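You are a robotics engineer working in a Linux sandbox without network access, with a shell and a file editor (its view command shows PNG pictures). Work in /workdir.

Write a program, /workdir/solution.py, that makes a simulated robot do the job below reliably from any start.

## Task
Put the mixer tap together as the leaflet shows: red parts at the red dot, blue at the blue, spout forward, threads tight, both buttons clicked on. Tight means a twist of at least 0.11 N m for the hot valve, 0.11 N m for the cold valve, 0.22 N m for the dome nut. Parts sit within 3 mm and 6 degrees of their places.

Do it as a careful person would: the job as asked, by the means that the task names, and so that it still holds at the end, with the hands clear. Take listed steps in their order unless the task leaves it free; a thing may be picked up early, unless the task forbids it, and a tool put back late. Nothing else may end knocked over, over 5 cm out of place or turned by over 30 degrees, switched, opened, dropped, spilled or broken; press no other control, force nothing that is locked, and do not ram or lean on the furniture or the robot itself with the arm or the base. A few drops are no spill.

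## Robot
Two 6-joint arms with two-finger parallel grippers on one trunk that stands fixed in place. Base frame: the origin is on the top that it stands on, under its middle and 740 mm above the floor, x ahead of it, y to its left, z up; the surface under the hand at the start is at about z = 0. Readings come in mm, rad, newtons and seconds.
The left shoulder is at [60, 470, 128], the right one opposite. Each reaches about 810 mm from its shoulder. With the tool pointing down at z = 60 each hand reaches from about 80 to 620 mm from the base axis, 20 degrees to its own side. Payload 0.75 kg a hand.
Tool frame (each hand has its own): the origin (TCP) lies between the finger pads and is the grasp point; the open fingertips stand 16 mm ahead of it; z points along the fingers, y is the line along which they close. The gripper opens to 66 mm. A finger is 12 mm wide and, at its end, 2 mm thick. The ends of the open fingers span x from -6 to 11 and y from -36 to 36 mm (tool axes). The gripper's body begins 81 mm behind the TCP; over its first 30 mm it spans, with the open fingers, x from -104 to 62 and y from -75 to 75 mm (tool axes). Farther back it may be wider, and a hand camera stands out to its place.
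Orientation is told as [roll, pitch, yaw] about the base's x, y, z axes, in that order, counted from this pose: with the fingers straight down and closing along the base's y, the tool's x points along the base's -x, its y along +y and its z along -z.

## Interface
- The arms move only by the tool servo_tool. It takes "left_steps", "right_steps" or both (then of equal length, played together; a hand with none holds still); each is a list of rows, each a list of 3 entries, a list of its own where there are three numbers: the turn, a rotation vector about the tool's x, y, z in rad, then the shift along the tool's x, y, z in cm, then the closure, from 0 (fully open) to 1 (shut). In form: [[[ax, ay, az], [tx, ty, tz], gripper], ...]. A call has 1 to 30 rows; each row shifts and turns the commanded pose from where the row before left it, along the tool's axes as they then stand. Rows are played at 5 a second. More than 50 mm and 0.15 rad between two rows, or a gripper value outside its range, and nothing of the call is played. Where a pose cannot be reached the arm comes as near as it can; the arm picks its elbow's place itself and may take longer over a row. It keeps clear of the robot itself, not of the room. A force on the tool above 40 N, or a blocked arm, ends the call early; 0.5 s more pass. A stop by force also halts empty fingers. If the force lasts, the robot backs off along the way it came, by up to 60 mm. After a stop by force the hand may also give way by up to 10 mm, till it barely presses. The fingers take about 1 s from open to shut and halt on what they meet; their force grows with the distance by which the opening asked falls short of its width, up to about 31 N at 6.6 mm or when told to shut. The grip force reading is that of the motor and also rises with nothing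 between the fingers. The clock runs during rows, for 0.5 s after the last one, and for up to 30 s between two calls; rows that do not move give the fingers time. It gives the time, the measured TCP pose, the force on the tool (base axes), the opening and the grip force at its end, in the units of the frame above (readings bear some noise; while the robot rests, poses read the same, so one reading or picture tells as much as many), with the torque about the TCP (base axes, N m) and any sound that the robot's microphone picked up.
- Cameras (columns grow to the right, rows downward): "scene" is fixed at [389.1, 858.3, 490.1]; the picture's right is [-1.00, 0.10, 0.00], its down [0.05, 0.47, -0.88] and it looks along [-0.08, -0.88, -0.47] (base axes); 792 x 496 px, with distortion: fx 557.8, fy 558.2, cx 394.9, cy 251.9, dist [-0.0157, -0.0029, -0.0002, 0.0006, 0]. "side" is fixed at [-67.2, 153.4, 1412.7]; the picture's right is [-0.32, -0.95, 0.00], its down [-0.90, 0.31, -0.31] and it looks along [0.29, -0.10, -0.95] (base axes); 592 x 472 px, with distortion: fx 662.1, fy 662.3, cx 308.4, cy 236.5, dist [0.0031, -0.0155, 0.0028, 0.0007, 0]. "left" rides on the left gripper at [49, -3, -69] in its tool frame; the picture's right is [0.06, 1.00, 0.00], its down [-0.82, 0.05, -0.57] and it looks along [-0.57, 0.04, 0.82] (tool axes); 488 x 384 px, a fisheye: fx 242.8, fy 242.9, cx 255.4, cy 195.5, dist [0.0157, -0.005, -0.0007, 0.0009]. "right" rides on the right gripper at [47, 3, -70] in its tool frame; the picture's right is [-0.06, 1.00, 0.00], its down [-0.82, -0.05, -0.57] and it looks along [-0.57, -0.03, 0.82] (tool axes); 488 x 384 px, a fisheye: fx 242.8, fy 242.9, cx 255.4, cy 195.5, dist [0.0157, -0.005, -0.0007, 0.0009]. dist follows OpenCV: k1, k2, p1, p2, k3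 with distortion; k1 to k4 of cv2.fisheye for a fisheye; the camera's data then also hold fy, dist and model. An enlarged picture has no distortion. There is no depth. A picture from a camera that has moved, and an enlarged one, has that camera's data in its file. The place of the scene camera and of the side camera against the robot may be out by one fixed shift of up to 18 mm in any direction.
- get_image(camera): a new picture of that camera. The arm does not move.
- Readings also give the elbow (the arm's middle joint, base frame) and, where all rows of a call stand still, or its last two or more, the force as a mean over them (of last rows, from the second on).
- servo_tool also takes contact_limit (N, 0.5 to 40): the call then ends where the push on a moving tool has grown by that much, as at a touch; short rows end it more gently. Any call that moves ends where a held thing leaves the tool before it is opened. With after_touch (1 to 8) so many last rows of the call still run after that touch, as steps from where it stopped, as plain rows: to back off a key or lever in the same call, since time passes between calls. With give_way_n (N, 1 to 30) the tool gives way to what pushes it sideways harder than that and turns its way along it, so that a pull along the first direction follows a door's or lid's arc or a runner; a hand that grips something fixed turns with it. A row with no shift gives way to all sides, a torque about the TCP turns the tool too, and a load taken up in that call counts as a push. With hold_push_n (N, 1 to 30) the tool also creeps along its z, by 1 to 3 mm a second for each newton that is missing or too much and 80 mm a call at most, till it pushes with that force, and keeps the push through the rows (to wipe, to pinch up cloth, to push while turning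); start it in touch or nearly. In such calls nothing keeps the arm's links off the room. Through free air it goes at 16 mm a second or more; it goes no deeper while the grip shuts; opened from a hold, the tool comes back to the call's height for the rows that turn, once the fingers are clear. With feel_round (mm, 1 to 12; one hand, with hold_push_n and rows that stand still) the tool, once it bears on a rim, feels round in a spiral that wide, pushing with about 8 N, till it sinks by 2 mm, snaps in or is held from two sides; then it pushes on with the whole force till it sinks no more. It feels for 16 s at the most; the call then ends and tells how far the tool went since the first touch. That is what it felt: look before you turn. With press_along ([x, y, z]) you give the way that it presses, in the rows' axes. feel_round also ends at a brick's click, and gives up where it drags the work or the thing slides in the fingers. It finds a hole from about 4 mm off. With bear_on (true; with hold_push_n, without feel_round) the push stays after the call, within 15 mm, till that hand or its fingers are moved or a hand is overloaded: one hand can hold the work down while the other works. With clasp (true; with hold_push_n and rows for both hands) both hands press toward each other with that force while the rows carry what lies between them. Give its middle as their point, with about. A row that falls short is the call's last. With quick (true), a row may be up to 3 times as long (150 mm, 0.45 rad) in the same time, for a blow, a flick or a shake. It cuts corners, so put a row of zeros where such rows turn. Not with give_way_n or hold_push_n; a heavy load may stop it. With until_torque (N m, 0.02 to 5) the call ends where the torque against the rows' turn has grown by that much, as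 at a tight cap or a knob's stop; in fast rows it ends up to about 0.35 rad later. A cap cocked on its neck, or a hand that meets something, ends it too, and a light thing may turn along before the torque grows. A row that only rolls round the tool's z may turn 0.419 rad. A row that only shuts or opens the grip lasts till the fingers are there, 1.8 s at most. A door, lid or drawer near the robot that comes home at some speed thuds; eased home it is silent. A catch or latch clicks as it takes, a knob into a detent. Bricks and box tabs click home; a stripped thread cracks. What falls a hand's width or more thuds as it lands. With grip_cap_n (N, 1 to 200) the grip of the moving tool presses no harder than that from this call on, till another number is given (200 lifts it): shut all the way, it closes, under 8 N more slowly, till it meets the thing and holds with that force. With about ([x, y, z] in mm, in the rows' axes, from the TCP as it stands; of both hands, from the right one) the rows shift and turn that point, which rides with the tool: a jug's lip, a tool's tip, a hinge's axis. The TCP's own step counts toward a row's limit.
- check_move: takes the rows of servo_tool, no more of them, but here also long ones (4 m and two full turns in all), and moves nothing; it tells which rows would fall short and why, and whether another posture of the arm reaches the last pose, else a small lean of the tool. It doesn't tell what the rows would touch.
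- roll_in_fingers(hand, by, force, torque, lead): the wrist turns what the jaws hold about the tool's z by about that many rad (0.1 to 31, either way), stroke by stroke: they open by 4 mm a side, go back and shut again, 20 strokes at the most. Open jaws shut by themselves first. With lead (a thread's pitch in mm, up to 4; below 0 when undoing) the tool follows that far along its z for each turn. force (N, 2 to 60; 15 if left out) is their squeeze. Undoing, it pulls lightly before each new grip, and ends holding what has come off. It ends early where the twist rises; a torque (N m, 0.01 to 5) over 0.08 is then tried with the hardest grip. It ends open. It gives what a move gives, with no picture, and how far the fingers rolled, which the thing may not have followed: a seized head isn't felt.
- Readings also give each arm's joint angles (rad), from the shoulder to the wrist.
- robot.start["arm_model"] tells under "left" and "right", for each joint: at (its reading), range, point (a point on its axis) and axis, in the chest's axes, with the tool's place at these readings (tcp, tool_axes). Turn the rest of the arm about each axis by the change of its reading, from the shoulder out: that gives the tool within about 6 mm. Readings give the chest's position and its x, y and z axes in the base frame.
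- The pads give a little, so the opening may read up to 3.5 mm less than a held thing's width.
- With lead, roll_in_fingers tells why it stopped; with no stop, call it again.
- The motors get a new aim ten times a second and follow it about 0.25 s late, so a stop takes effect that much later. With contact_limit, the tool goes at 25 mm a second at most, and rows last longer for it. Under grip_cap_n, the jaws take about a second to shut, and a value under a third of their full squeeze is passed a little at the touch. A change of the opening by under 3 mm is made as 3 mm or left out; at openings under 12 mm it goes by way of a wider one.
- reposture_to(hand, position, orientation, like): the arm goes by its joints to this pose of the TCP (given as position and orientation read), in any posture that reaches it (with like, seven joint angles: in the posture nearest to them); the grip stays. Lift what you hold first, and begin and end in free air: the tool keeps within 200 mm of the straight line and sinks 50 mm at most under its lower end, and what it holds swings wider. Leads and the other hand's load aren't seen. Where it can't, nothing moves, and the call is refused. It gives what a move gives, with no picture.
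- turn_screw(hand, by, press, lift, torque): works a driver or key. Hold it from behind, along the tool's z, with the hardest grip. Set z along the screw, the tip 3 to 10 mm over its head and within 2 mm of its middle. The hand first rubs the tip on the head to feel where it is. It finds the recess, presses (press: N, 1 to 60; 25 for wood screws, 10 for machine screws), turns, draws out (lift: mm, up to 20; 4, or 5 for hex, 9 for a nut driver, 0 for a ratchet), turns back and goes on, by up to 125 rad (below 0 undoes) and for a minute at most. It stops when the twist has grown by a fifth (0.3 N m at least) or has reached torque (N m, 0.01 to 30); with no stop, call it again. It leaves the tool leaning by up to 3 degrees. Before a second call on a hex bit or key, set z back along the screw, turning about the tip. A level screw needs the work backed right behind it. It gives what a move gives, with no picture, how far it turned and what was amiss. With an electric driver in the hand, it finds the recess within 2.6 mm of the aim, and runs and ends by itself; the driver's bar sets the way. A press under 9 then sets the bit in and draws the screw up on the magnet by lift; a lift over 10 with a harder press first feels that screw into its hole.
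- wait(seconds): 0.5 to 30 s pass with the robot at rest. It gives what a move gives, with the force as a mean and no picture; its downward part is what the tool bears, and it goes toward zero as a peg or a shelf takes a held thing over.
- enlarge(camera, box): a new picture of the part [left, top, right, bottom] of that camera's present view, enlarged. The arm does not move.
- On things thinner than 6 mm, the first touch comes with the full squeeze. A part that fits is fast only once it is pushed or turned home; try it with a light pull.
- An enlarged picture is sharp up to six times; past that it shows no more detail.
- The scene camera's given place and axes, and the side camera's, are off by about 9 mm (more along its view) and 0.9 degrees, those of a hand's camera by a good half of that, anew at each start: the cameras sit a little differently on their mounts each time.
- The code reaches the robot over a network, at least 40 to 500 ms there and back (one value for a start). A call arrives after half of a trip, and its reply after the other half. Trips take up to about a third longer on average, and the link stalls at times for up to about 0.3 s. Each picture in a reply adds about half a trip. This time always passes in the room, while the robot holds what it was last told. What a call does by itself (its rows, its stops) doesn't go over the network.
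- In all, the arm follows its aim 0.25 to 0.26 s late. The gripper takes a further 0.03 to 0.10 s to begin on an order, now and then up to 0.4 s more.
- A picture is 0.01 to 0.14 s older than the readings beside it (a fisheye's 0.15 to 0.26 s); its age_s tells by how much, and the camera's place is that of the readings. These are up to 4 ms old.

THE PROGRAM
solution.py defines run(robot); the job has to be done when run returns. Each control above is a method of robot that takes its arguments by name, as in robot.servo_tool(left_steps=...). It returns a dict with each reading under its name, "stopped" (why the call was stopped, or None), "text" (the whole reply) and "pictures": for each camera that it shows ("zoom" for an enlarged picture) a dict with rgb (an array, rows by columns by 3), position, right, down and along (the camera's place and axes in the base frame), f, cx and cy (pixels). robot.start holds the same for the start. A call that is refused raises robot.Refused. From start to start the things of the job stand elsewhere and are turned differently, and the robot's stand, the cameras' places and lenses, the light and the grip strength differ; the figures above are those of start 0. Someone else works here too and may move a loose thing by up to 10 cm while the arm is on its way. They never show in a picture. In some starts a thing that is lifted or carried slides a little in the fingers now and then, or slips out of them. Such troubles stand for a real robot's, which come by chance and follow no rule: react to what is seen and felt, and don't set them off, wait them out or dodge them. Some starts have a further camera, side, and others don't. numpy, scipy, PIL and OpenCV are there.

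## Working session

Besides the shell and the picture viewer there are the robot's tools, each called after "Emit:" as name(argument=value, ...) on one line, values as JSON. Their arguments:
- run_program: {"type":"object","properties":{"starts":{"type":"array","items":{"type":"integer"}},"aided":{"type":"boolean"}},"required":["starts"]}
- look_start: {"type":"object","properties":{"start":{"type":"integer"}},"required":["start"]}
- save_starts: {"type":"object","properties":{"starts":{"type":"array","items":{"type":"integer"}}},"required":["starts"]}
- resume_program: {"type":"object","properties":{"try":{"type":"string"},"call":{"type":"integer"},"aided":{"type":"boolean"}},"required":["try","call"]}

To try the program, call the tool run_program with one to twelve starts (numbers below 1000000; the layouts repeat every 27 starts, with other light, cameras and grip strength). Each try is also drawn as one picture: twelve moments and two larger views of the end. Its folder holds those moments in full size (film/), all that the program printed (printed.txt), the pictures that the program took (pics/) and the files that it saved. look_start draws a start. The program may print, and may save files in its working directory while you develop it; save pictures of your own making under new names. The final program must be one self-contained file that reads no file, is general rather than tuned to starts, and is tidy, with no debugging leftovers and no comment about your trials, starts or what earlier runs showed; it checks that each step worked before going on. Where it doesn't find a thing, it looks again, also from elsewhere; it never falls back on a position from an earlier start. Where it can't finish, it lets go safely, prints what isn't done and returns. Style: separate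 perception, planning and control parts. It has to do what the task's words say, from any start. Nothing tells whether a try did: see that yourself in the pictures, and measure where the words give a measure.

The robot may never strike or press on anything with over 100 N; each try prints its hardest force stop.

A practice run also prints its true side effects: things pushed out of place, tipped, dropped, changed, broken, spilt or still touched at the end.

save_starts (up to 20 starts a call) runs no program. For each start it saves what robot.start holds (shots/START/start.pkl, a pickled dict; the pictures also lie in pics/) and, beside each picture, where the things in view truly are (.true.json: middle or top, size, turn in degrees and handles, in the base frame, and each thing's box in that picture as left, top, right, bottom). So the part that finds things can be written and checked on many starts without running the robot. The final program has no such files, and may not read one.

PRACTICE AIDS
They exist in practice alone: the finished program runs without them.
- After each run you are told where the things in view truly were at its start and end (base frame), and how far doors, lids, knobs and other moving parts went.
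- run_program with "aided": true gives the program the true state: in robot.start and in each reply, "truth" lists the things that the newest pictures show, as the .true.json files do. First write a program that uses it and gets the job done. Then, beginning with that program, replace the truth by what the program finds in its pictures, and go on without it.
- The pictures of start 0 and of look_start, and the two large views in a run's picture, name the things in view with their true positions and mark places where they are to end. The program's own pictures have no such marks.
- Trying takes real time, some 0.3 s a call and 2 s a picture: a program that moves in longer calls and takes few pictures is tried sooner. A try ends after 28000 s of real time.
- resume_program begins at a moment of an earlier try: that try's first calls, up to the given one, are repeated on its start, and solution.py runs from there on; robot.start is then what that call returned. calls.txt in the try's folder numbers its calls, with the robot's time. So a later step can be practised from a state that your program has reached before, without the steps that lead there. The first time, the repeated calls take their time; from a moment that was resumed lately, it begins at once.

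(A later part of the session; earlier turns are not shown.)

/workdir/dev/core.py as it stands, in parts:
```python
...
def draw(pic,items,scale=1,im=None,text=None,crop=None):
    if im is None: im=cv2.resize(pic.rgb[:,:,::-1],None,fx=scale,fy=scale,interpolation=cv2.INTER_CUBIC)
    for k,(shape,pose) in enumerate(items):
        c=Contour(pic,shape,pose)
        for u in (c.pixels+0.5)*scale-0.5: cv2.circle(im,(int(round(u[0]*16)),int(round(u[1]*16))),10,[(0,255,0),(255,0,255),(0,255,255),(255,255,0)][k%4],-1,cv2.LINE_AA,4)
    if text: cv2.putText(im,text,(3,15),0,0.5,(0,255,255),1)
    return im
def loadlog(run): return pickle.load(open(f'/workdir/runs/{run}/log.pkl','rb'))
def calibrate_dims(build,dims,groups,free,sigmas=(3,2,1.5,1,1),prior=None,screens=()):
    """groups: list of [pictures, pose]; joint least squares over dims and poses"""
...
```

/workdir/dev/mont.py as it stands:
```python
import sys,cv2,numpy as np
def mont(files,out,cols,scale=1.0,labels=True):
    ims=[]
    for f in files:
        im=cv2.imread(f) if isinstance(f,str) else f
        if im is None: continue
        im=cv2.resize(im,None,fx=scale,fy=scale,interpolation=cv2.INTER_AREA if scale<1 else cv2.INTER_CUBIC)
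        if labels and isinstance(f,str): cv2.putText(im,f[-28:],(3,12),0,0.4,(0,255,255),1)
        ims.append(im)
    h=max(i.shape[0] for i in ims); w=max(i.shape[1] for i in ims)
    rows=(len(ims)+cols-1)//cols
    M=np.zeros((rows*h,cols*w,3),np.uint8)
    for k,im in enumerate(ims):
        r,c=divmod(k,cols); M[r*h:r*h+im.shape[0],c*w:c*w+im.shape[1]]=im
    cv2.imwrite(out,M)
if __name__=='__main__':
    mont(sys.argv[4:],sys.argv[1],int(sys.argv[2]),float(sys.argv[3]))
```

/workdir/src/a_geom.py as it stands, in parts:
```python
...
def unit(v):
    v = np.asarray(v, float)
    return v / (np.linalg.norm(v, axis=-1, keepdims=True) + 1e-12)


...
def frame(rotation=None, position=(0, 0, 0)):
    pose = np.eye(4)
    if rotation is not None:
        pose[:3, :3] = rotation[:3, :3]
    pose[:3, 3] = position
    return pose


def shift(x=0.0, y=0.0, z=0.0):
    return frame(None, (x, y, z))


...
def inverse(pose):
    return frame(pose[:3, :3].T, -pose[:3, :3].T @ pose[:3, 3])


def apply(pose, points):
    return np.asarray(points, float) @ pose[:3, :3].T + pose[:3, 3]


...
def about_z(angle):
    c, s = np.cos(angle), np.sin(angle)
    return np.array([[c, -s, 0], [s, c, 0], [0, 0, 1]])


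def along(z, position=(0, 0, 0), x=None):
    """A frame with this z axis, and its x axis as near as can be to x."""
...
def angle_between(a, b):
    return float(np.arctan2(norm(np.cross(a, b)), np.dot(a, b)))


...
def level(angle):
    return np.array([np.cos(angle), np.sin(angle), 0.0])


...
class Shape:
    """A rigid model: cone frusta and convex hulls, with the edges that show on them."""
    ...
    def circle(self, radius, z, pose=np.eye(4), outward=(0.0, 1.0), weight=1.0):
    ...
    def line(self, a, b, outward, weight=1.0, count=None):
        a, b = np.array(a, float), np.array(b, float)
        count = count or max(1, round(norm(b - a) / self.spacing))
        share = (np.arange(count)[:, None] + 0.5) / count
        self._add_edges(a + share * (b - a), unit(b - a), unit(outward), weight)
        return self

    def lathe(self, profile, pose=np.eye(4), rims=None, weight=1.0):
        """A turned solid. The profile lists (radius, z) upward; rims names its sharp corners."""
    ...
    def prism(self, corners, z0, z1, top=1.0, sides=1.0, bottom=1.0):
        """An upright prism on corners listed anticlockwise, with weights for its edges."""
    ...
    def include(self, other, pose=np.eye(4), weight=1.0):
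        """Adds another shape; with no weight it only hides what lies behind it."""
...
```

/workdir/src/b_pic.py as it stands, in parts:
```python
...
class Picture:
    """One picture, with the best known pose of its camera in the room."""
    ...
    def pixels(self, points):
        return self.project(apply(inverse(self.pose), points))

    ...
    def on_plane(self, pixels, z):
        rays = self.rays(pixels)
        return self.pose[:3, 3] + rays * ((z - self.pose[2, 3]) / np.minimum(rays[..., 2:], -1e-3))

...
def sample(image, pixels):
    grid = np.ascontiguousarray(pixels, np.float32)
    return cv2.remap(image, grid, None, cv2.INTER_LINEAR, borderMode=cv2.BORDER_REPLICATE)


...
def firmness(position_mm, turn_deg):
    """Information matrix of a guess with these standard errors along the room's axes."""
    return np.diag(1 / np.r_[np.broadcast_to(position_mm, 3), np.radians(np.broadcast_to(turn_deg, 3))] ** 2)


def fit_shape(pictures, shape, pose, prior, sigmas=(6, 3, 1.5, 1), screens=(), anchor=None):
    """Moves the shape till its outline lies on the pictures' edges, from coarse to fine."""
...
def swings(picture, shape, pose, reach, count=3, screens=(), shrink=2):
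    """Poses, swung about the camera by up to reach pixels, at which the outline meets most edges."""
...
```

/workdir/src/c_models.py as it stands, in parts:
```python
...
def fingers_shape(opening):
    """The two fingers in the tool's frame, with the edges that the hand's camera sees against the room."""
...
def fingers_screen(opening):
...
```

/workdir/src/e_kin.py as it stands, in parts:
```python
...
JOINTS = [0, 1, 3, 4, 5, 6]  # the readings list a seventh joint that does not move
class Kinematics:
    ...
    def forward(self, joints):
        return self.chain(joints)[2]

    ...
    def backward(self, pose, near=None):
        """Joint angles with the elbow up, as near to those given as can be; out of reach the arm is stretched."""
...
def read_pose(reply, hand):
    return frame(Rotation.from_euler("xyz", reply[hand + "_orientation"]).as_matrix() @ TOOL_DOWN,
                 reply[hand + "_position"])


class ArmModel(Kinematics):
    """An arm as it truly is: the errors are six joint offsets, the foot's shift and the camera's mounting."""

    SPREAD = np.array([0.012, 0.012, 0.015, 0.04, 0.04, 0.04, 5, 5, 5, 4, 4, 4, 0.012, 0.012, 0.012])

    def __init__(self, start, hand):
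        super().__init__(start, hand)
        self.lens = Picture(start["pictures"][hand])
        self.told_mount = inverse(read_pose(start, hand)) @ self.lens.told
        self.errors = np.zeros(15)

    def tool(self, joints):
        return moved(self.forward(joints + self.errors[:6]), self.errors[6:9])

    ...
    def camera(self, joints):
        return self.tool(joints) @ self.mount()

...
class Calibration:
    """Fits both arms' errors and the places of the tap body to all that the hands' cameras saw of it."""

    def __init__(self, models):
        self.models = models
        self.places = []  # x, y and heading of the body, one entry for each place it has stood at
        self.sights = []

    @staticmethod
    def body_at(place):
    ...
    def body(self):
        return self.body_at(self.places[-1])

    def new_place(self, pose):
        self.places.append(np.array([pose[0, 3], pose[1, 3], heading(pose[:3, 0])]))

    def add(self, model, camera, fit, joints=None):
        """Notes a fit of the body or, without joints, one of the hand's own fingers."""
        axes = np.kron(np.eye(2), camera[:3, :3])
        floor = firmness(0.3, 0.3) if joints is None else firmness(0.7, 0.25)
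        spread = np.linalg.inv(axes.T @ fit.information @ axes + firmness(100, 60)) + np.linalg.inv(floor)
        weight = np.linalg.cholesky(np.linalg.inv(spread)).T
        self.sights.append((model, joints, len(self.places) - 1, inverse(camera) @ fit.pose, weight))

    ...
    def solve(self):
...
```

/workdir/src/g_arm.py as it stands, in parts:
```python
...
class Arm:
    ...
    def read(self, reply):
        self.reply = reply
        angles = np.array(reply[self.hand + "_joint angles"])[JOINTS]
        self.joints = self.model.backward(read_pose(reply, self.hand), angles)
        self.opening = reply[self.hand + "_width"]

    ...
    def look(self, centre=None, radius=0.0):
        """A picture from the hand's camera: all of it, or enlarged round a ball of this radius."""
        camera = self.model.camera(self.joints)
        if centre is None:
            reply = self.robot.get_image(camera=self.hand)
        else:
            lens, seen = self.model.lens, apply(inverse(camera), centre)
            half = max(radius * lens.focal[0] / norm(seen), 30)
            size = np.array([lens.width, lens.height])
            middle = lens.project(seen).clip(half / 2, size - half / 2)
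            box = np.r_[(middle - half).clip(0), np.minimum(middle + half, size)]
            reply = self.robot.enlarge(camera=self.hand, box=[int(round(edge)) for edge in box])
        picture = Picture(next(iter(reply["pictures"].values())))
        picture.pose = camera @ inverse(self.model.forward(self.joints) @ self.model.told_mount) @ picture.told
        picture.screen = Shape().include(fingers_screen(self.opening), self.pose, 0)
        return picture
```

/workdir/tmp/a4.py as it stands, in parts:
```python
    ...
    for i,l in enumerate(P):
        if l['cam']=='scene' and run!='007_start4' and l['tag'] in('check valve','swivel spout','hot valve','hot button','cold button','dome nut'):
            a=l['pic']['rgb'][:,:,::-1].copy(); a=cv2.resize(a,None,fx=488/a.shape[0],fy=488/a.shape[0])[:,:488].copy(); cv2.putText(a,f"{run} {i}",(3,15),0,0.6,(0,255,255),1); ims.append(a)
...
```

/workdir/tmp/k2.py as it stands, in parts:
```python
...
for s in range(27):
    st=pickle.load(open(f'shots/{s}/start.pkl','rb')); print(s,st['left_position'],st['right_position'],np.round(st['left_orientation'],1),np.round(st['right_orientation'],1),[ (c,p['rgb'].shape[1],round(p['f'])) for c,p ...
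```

View /workdir/tmp/a.png

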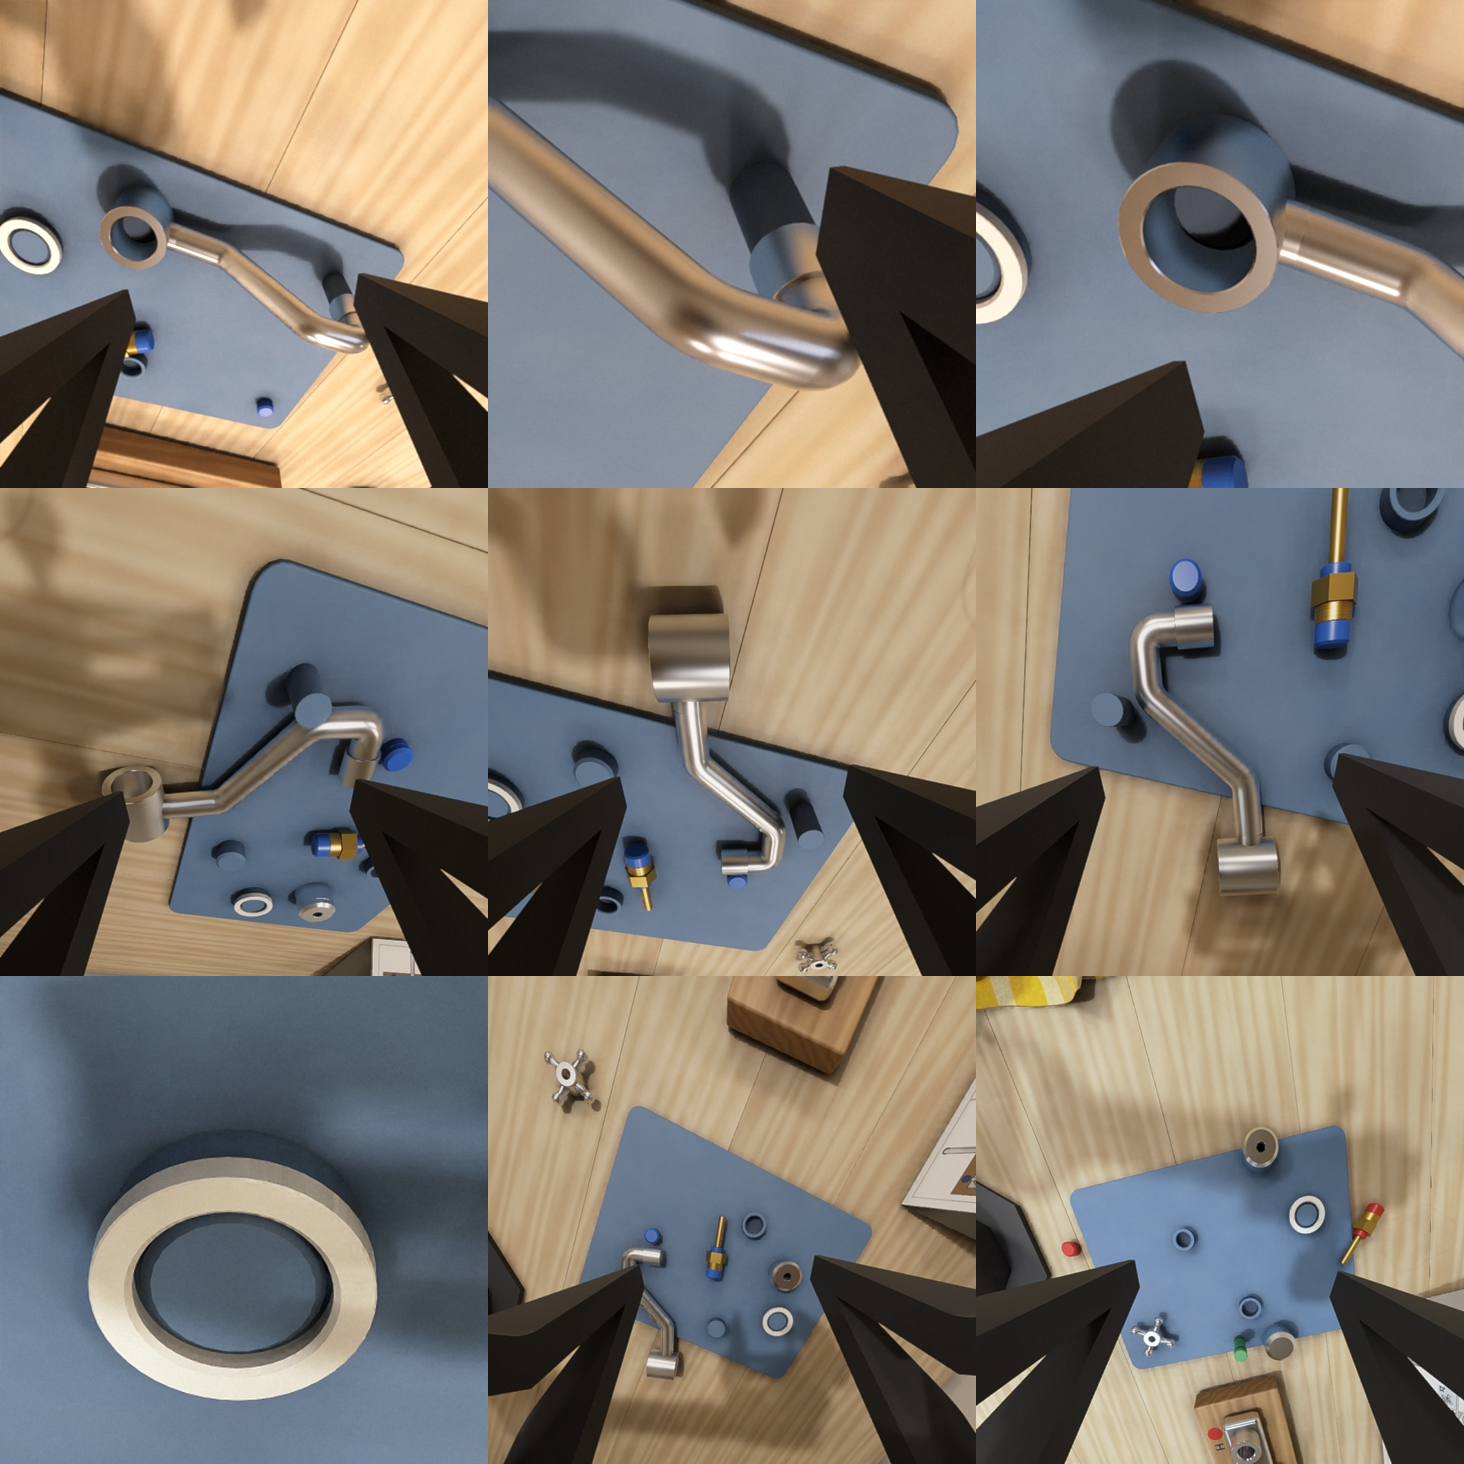

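```bash
cd /workdir; cat > dev/replay.py <<'E'
from core import *
def fit_fingers(p,op,tool):
    S=fingers_shape(op); p.screen=None
    fs=[fit_shape([p],S,tool@shift(*(dz*unit([-49,0,69])+dy*EY)),firmness(8,1),(10,6,3,1.5,1),anchor=tool) for dz in(-8,8) for dy in(-3,3)]
    return max(fs,key=lambda f:f.score)
def replay(run,body=None):
    d=loadlog(run); M={h:ArmModel(d['start'],h) for h in('left','right')}; cal=Calibration(list(M.values()))
    t=[t for t in d['start']['truth'] if t['name']=='tap body'][0]; cal.new_place(frame(about_z(np.radians(t['yaw'])),[*t['centre'][:2],0]))
    def posed(e,last):
        h=e['kw']['camera']; m=M[h]; q=m.backward(read_pose(last,h),np.array(last[h+'_joint angles'])[JOINTS])
        p=Picture(next(iter(e['r']['pictures'].values()))); p.pose=m.camera(q)@inverse(m.forward(q)@m.told_mount)@p.told
        p.screen=Shape().include(fingers_screen(last[h+'_width']),m.tool(q),0); p.hand=h; p.q=q; p.op=last[h+'_width']; p.tag=e['tag']; p.n=e['n']
        return p
    out=[]
    for phase in(0,1):
        for e in d['log']:
            if 'left_position' in e['r']: last=e['r']; continue
            if e['call'] not in('get_image','enlarge') or e['kw']['camera'] not in M: continue
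            p=posed(e,last); m=M[p.hand]
            if phase: out.append(p)
            elif e['tag'] and e['tag'][0]=='cal':
                g=fit_fingers(p,p.op,m.tool(p.q)); cal.add(m,p.pose,g); cal.solve(); p=posed(e,last)
                f=max([fit_shape([p],BODY,P,firmness(30,10),(4,2,1)) for P in swings(p,BODY,cal.body,35)],key=lambda f:f.score)
                cal.add(m,p.pose,f,p.q); res=cal.solve()
    print(res,cal.places,t['centre']); 
    for m in M.values(): print(m.errors[:6]*1e3,m.errors[6:12],m.errors[12:]*57)
    return d,M,cal,out
E
sed -i 's/5, 5, 5, 4, 4, 4, 0.012/5, 5, 5, 6, 6, 6, 0.012/' src/e_kin.py
cat > tmp/f.py <<'E'
import sys; sys.path.insert(0,'dev')
from replay import *
A=[]
for run in('014_start20','014_start6'):
    d,M,cal,P=replay(run); P=[p for p in P if not p.tag]
    off=cal.body[:3,3]-[*[t for t in d['start']['truth'] if t['name']=='tap body'][0]['centre'][:2],0]
    for (t,h,_),p in zip(d['shots'],P): p._tones={}; A.append((run,t,h,p,off))
pickle.dump(A,open('tmp/shots.pkl','wb'))
p=[a[3] for a in A if a[0]=='014_start6' and a[1]['name']=='swivel spout'][6]
pts=np.array([(1249-976,866-488),(1247-976,785-488),(1148-976,690-488),(1146-976,628-488),(1213-976,627-488),(1176-976,627-488),(1219-976,866-488),(1279-976,866-488)])
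X=p.on_plane(pts,19); print(X); u=unit(X[1]-X[0]); v=np.cross(EZ,u); print((X-X[0])@np.c_[u,v])
E
python tmp/f.py
```

```text
[0.29 0.5  0.26 1.34 0.29 0.45 0.55 0.56 0.24 0.43 0.33 0.55 0.28 0.41 0.24 0.84 0.18 0.92 0.45 0.53 0.29 0.6  0.19 0.61] [array([316.85,   1.84,   3.12])] [311.0, 5.0, 68.0]
[ -6.69  -1.34  -2.85  33.41 -13.1   50.94] [ 2.96  0.38  1.04 -3.12 -0.48 -1.11] [ 0.45  0.17 -0.36]
[  9.33   5.     0.91 -44.06 -32.5   27.73] [-2.96 -0.38  1.08  0.67 -3.32 -4.56] [-0.01 -0.32  0.76]
[0.29 0.53 0.29 0.66 0.34 0.68 0.47 0.57 0.37 0.79 0.42 0.72 0.29 1.01 0.31 0.32 0.31 0.53 0.28 0.58] [array([357.87,  75.25,  -1.52])] [361.0, 76.0, 68.0]
[ -4.33   2.3  -10.53  12.96  43.98  28.2 ] [ 1.8   0.4  -0.29 -6.57 -2.17 11.23] [-0.07 -0.07  0.15]
[  5.43  -7.29   5.23  -1.6   -9.72 -31.66] [-1.8  -0.4  -1.62 -1.97 -6.18 -5.38] [ 0.02 -0.25 -0.14]
[[ 380.38 -449.23   19.  ]
 [ 365.23 -394.29   19.  ]
 [ 293.06 -350.58   19.  ]
 [ 286.78 -318.25   19.  ]
 [ 324.35 -310.31   19.  ]
 [ 303.6  -314.41   19.  ]
 [ 359.9  -453.63   19.  ]
 [ 400.76 -444.85   19.  ]]
[[  0.     0.  ]
 [ 56.99   0.  ]
 [118.3   57.95]
 [151.14  55.42]
 [148.82  17.09]
 [150.38  38.18]
 [  1.2   20.91]
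 [ -1.19 -20.82]]
```

```bash
cd /workdir; cat > tmp/f.py <<'E'
import sys; sys.path.insert(0,'dev')
from core import *
A=pickle.load(open('tmp/shots.pkl','rb'))
def capped(d):
    s=Shape(1.0).lathe([(d['R'],0),(d['R'],d['z1']),(d['r'],d['H'])])
    if 'g' in d: s.circle(d['R'],d['g'],outward=(1,0))
    if 'h' in d: s.circle(d['h'],d['H'])
    return s
def handle(d):
    s=capped(d)
    for k in range(4):
        s.lathe([(d['a0'],10),(d['a1'],d['x1']),(d['b'],d['x2']),(d['b'],d['x3']),(d['e'],29.5)],along(level(k*np.pi/2),EZ*d['az']),())
    return s
def ring(d): return Shape(1.0).lathe([(d['R'],0),(d['R'],d['H'])]).circle(d['h'],d['H'])
def check(d):
    s=Shape(1.0).lathe([(d['r0'],0),(d['R'],1.2),(d['R'],d['z1']),(d['r'],d['H'])],rims=[1,2,3])
    for z in (d['o1']-d['w'],d['o1']+d['w'],d['o2']-d['w'],d['o2']+d['w']): s.circle(d['R']+.15,z,outward=(1,0))
    return s
def valve(d):
    s=Shape(1.0).lathe([(d['r0'],0),(d['rc'],1.2),(d['rc'],d['z1'])],rims=[0,1]).lathe([(d['rt'],d['z1']),(d['rt'],d['z2'])],rims=[0])
    s.prism([level(np.pi/3*k+np.pi/6)[:2]*d['hx'] for k in range(6)],d['z2'],d['z3'])
    s.lathe([(d['rk'],d['z3']),(d['rk'],d['z4'])],rims=[0,1]).lathe([(d['rs'],d['z4']),(d['rs'],73),(d['rs']-1,74)],rims=[0,2])
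    return s
def spout(d):
    s=Shape(1.5).lathe([(d['R'],0),(d['R'],d['H'])]).circle(d['h'],d['H']).circle(d['h0'],0,outward=(0,-1))
    s.rod((20,0,d['z0']),(d['x1'],0,d['z0']),d['r']).rod((d['x1'],0,d['z0']),(d['x2'],0,d['z2']),d['r']).rod((d['x2'],0,d['z2']),(d['L']-4,0,d['z2']),d['r']).rod((d['L'],0,d['z2']-4),(d['L'],0,d['z3']),d['r'])
    s.lathe([(d['ra'],d['z4']),(d['ra'],d['z3'])],shift(d['L']))
    return s
P={'valve shroud':(capped,dict(R=19,H=27,z1=23,r=15.5,h=4.8,g=19),'z1 r h g H'),
'dome nut':(capped,dict(R=20,H=34,z1=27,r=15,g=23),'z1 r g R'),
'button':(capped,dict(R=9,H=13,z1=11,r=7,g=6.5),'z1 r g H'),
'cross handle':(handle,dict(R=10,H=20,z1=19,r=9,h=4.2,a0=4.5,a1=3.6,x1=19.5,x2=23,x3=26.5,b=5.2,e=2.5,az=12),'R z1 r h a0 a1 x1 x2 x3 b e az'),
'glide ring':(ring,dict(R=20,H=5,h=14.3),'H h'),
'check valve':(check,dict(R=7.8,H=47,z1=46,r=6.6,r0=6.6,o1=7,o2=37,w=1),'R z1 r o1 o2 w'),
' valve':(valve,dict(r0=7.5,rc=8.7,z1=11,rt=9.4,z2=20,z3=32,hx=12.7,rk=7.5,z4=38,rs=3.7),'r0 rc z1 rt z2 z3 hx rk z4 rs'),
'swivel spout':(spout,dict(R=20,H=36,h=14.3,h0=15,z0=18,x1=57,x2=118,z2=77,L=151,r=8,z3=58,z4=37,ra=11),'H h h0 z0 x1 x2 z2 L r z3 z4 ra')}
ims=[]
for name,(build,dims,free) in P.items():
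    if len(sys.argv)>1 and name not in sys.argv[1:]: continue
    S=build(dims); G=[]; dims={k:float(v) for k,v in dims.items()}
    for run,t,h,p,off in A:
        if name not in t['name'] or (name==' valve' and 'check' in t['name']): continue
        c=np.array(t['centre'])+off; y=np.radians(t['yaw']); C=[]
        if name==' valve':
            for k in range(4): C.append(along(level(y+k*np.pi/2),c,EZ)@shift(z=-37))
        elif name=='swivel spout':
            if t['tilt']<5: C=[frame(about_z(y+k*np.pi/2),c)@shift(-71,0,-43) for k in range(4)]
            else: C=[frame(about_z(y+k*np.pi/2)@rot([s*np.pi/2,0,0]),c)@shift(-71,0,-43) for k in range(4) for s in(-1,1)]
        elif t['tilt']>5: continue
        else: C=[frame(about_z(y),c-EZ*dims['H']/2)]
        f=max([fit_shape([p],S,Q,firmness(5,4),(8,4,2,1.5)) for X in C for Q in swings(p,S,X,45,2)],key=lambda f:f.support,default=None)
        if f and f.score>0.3: G.append([[p],f.pose])
    print(name,len(G))
    for k in range(2): dims=calibrate_dims(build,dims,G,free.split(),prior=firmness(2,1)) if k else (lambda d:d)(__import__('contextlib').redirect_stdout(None).__enter__() or dims) if False else dims
    dims=calibrate_dims(build,dims,G,free.split(),(1.5,1,1),prior=firmness(2,1))
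    print(' z',np.round([g[1][2,3] for g in G],1),'tilt',np.round([angle_between(g[1][:3,2],EZ)*57 for g in G],1))
    ims.append(draw(G[0][0][0],[(build(dims),G[0][1])]))
    if name=='swivel spout': ims.append(draw(G[-3][0][0],[(build(dims),G[-3][1])]))
mont(ims,'tmp/a.png',3,0.85)
E
python tmp/f.py | awk 'NR%6!=2 && NR%6!=3'
```

```text
valve shroud 9
score [0.68 0.68 0.93 0.67 0.64 0.84 0.68 0.71 0.87]
{'z1': '26.97±0.11', 'r': '15.82±0.01', 'h': '4.85±0.02', 'g': '21.35±0.10', 'H': '30.13±0.11'}
 z [ 0.1 -0.5 -1.8  1.1  0.8 -0.8 -2.2 -0.7 -2.8] tilt [0.2 0.6 0.4 0.2 0.8 0.9 0.3 0.7 0.9]
dome nut 6
score [0.62 0.56 0.91 0.54 0.6  0.86]
{'z1': '26.72±0.06', 'r': '15.01±0.06', 'g': '23.51±0.13', 'R': '20.35±0.07'}
 z [8.6 6.6 8.5 8.9 9.1 8.6] tilt [0.7 2.2 1.2 0.7 0.4 1.4]
button 12
score [0.77 0.8  0.71 0.74 0.81 0.75 0.86 0.87 0.78 0.76 0.82 0.76]
{'z1': '10.69±0.07', 'r': '6.99±0.01', 'g': '5.96±0.06', 'H': '12.73±0.08'}
 z [1.2 0.5 0.2 9.  8.7 7.7 2.6 1.6 1.2 6.7 7.4 7. ] tilt [0.5 0.1 0.3 0.5 0.2 0.  0.2 0.3 0.8 0.6 0.5 0.1]
cross handle 12
score [0.63 0.56 0.63 0.48 0.47 0.52 0.61 0.54 0.59 0.5  0.52 0.55]
{'R': '9.91±0.04', 'z1': '18.17±0.08', 'r': '9.66±0.04', 'h': '4.40±0.03', 'a0': '4.53±0.04', 'a1': '3.27±0.03', 'x1': '18.62±0.13', 'x2': '22.38±0.17', 'x3': '26.33±0.13', 'b': '5.22±0.03', 'e': '0.81±0.21', 'az': '12.23±0.06'}
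 z [14.1 14.  12.3  5.7  3.9  4.2 14.2 13.5 12.5  3.3  3.2  2.9] tilt [0.4 1.  4.2 0.6 6.  0.3 0.8 1.6 2.4 1.1 5.9 1.2]
glide ring 12
score [0.77 0.8  0.95 0.72 0.75 0.95 0.76 0.77 0.95 0.74 0.76 0.94]
{'H': '4.40±0.05', 'h': '13.92±0.01'}
 z [19.2 18.5 18.  16.3 15.9 15.1 19.2 18.6 18.1 16.2 16.8 16.8] tilt [0.1 0.3 0.5 0.2 0.3 0.9 0.1 0.4 0.2 0.3 0.5 1.3]
check valve 6
score [0.8  0.75 0.8  0.77 0.75 0.79]
{'R': '7.99±0.04', 'z1': '45.82±0.08', 'r': '6.98±0.05', 'o1': '7.14±0.15', 'o2': '37.69±0.09', 'w': '1.19±0.05'}
 z [10.1 10.   9.8 10.   9.9  8.9] tilt [0.1 1.2 0.2 0.3 1.4 0.7]
 valve 12
score [0.86 0.84 0.84 0.79 0.83 0.85 0.8  0.88 0.85 0.84 0.85 0.85]
{'r0': '8.29±0.08', 'rc': '9.70±0.03', 'z1': '10.93±0.05', 'rt': '9.71±0.04', 'z2': '19.71±0.05', 'z3': '31.74±0.05', 'hx': '12.71±0.03', 'rk': '7.86±0.04', 'z4': '37.75±0.05', 'rs': '3.92±0.02'}
 z [11.8 11.8 11.4 19.7 19.8 18.7 12.9 12.7 12.7 19.3 20.2 19.1] tilt [88.2 88.1 88.5 89.5 90.1 90.  87.7 87.4 88.  90.3 90.1 89.8]
swivel spout 18
score [0.67 0.56 0.66 0.7  0.73 0.75 0.65 0.69 0.7  0.72 0.61 0.63 0.67 0.82 0.52 0.71 0.84 0.56]
{'H': '37.84±0.17', 'h': '14.14±0.05', 'h0': '15.00±1.83', 'z0': '18.02±0.19', 'x1': '58.15±0.19', 'x2': '115.70±0.29', 'z2': '76.75±0.41', 'L': '150.05±0.31', 'r': '8.17±0.03', 'z3': '56.40±0.46', 'z4': '35.24±0.46', 'ra': '10.44±0.08'}
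 z [ 7.8 10.1  6.8  7.9  9.4  6.4  4.9  9.5  5.8 16.7 17.8 22.4 18.4 27.2 20.6 17.6 16.2 18.1] tilt [ 0.2  0.1  0.1  2.   1.6  0.4  3.1  1.1  0.4 89.2 89.  90.  90.7 90.  89.5 90.2 91.3 94.5]
```

View /workdir/tmp/a.png

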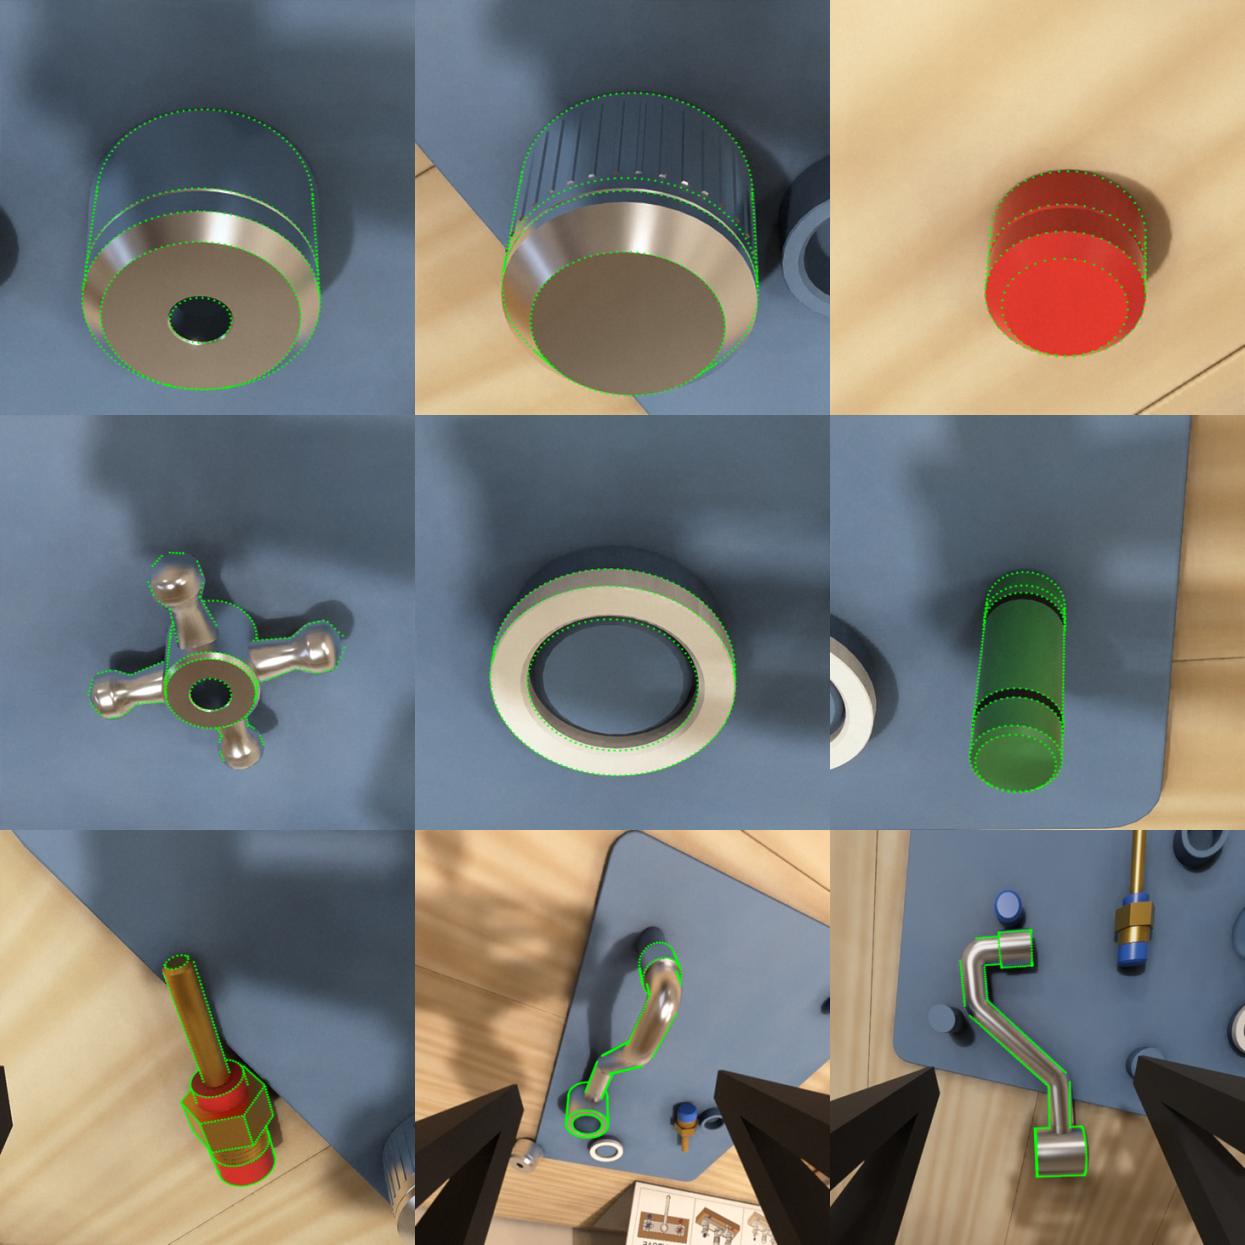

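```bash
cd /workdir; python - <<'E'
s=open('tmp/f.py').read()
s=s.replace("s=Shape(1.0).lathe([(d['R'],0),(d['R'],d['z1'])","s=Shape(1.0).lathe([(d.get('R0',d['R']),0),(d['R'],d['z1'])")
s=s.replace("s.circle(d['R'],d['g'],outward=(1,0))","s.circle(d.get('Rg',d['R']),d['g'],outward=(1,0))")
s=s.replace("dict(R=19,H=27,z1=23,r=15.5,h=4.8,g=19),'z1 r h g H'","dict(R0=19,R=18,Rg=18.5,H=27,z1=24,r=15,h=4.6,g=19),'z1 r h g R Rg'")
s=s.replace("dict(R=20,H=34,z1=27,r=15,g=23),'z1 r g R'","dict(R0=20,R=20,H=34,z1=27,r=15,g=24),'z1 r g R R0'")
s=s.replace("dict(R=10,H=20,z1=19,r=9,h=4.2,a0=4.5,a1=3.6,x1=19.5,x2=23,x3=26.5,b=5.2,e=2.5,az=12),'R z1 r h a0 a1 x1 x2 x3 b e az'","dict(R0=11,R=11,H=20,z1=19,r=10,h=4.5,a0=4.6,a1=3.4,x1=19.5,x2=23,x3=26.5,b=5.3,e=2.,az=12),'R0 R z1 r h a0 a1 x1 x2 x3 b az'")
s=s.replace("    for k in range(2): dims=","    dims=calibrate_dims(build,dims,G,free.split(),(2,1.5,1),prior=firmness(2,1))\n    #")
open('tmp/f.py','w').write(s)
E
python tmp/f.py 'valve shroud' 'dome nut' 'cross handle' | awk 'NR%6!=2 && NR%6!=3'
```

```text
valve shroud 9
score [0.73 0.74 0.79 0.7  0.71 0.73 0.73 0.77 0.82]
{'z1': '23.98±0.03', 'r': '15.08±0.02', 'h': '4.63±0.02', 'g': '19.41±0.06', 'R': '18.11±0.02', 'Rg': '18.50±1.83'}
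 z [9.3 8.8 8.2 9.6 9.5 8.7 7.1 8.3 7. ] tilt [0.1 0.2 2.2 0.  0.5 2.4 0.3 0.5 0.9]
dome nut 6
score [0.62 0.59 0.91 0.58 0.62 0.88]
{'z1': '27.19±0.08', 'r': '14.90±0.06', 'g': '24.06±0.09', 'R': '20.18±0.07', 'R0': '19.91±0.09'}
 z [ 8.8  8.2  9.4  9.  10.3  9.3] tilt [3.  2.2 0.9 2.9 0.2 1.2]
cross handle 12
score [0.75 0.67 0.7  0.56 0.61 0.58 0.71 0.66 0.7  0.6  0.68 0.58]
{'R0': '10.88±0.05', 'R': '10.91±0.03', 'z1': '18.96±0.06', 'r': '9.91±0.03', 'h': '4.50±1.83', 'a0': '4.72±0.04', 'a1': '3.37±0.03', 'x1': '18.94±0.11', 'x2': '22.83±0.14', 'x3': '27.05±0.12', 'b': '5.45±0.03', 'az': '11.87±0.06'}
 z [ 9.8  9.4  9.8  1.3  1.4  0.6 10.4  9.6  9.5 -0.7  0.2 -0.3] tilt [0.3 0.3 0.7 0.3 0.5 0.5 0.1 0.3 1.1 0.4 0.7 2.1]
```

View /workdir/tmp/a.png

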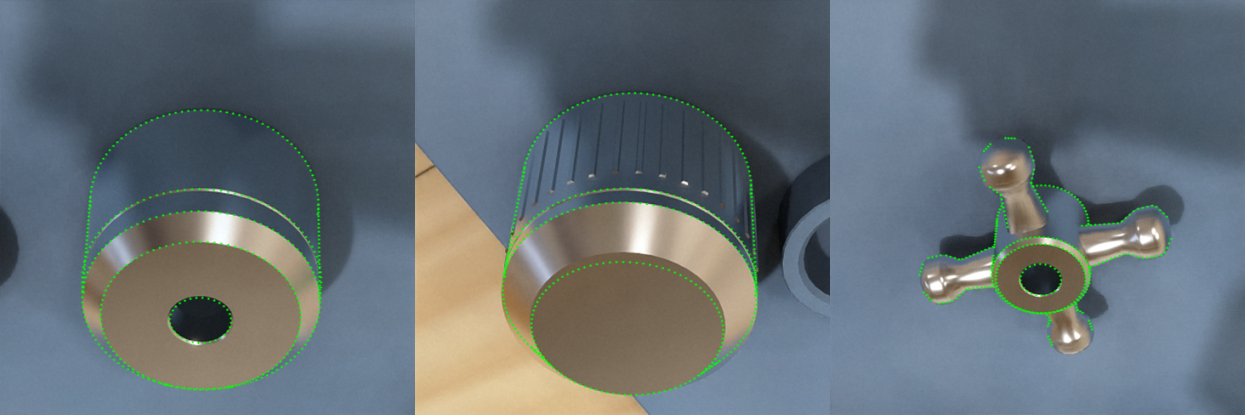

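```bash
cd /workdir; sed -i "s/dict(R0=20,R=20,H=34,z1=27,r=15,g=24)/dict(R0=20,R=20,H=34,z1=29,r=15,g=26)/" tmp/f.py; python tmp/f.py 'dome nut' | tail -3
cat > tmp/g.py <<'E'
import sys; sys.path.insert(0,'dev')
from core import *
A=pickle.load(open('tmp/shots.pkl','rb'))
ims=[]
for run,h in(('014_start6','left'),('014_start6','right')):
    L=[a for a in A if a[0]==run and a[2]==h and a[1]['name']=='drying board']
    t=L[0][1]; c=np.array([*t['centre'][:2],0])+L[0][4]; B=frame(about_z(np.radians(t['yaw']+90)),c)
    for a in L[1:3]:
        p=a[3]; gx,gy=np.meshgrid(np.arange(-170,170,1.),np.arange(130,-130,-1.))
        X=apply(B,np.stack([gx,gy,0*gx+8],-1)); im=sample(p.rgb,p.pixels(X))[:,:,::-1].copy()
        for k in range(-150,151,50): cv2.line(im,(170+k,0),(170+k,260),(0,255,255),1) if k==0 else cv2.line(im,(170+k,125),(170+k,135),(0,255,255),1)
        ims.append(im)
mont(ims,'tmp/a.png',2,1.8)
E
python tmp/g.py
```

```text
score [0.82 0.85 0.92 0.75 0.83 0.9 ]
{'z1': '28.95±0.04', 'r': '15.06±0.05', 'g': '26.29±0.06', 'R': '20.12±0.07', 'R0': '20.14±0.08'}
 z [8.8 8.5 8.3 9.  9.2 8.3] tilt [0.2 0.1 0.9 0.4 0.1 0.8]
```

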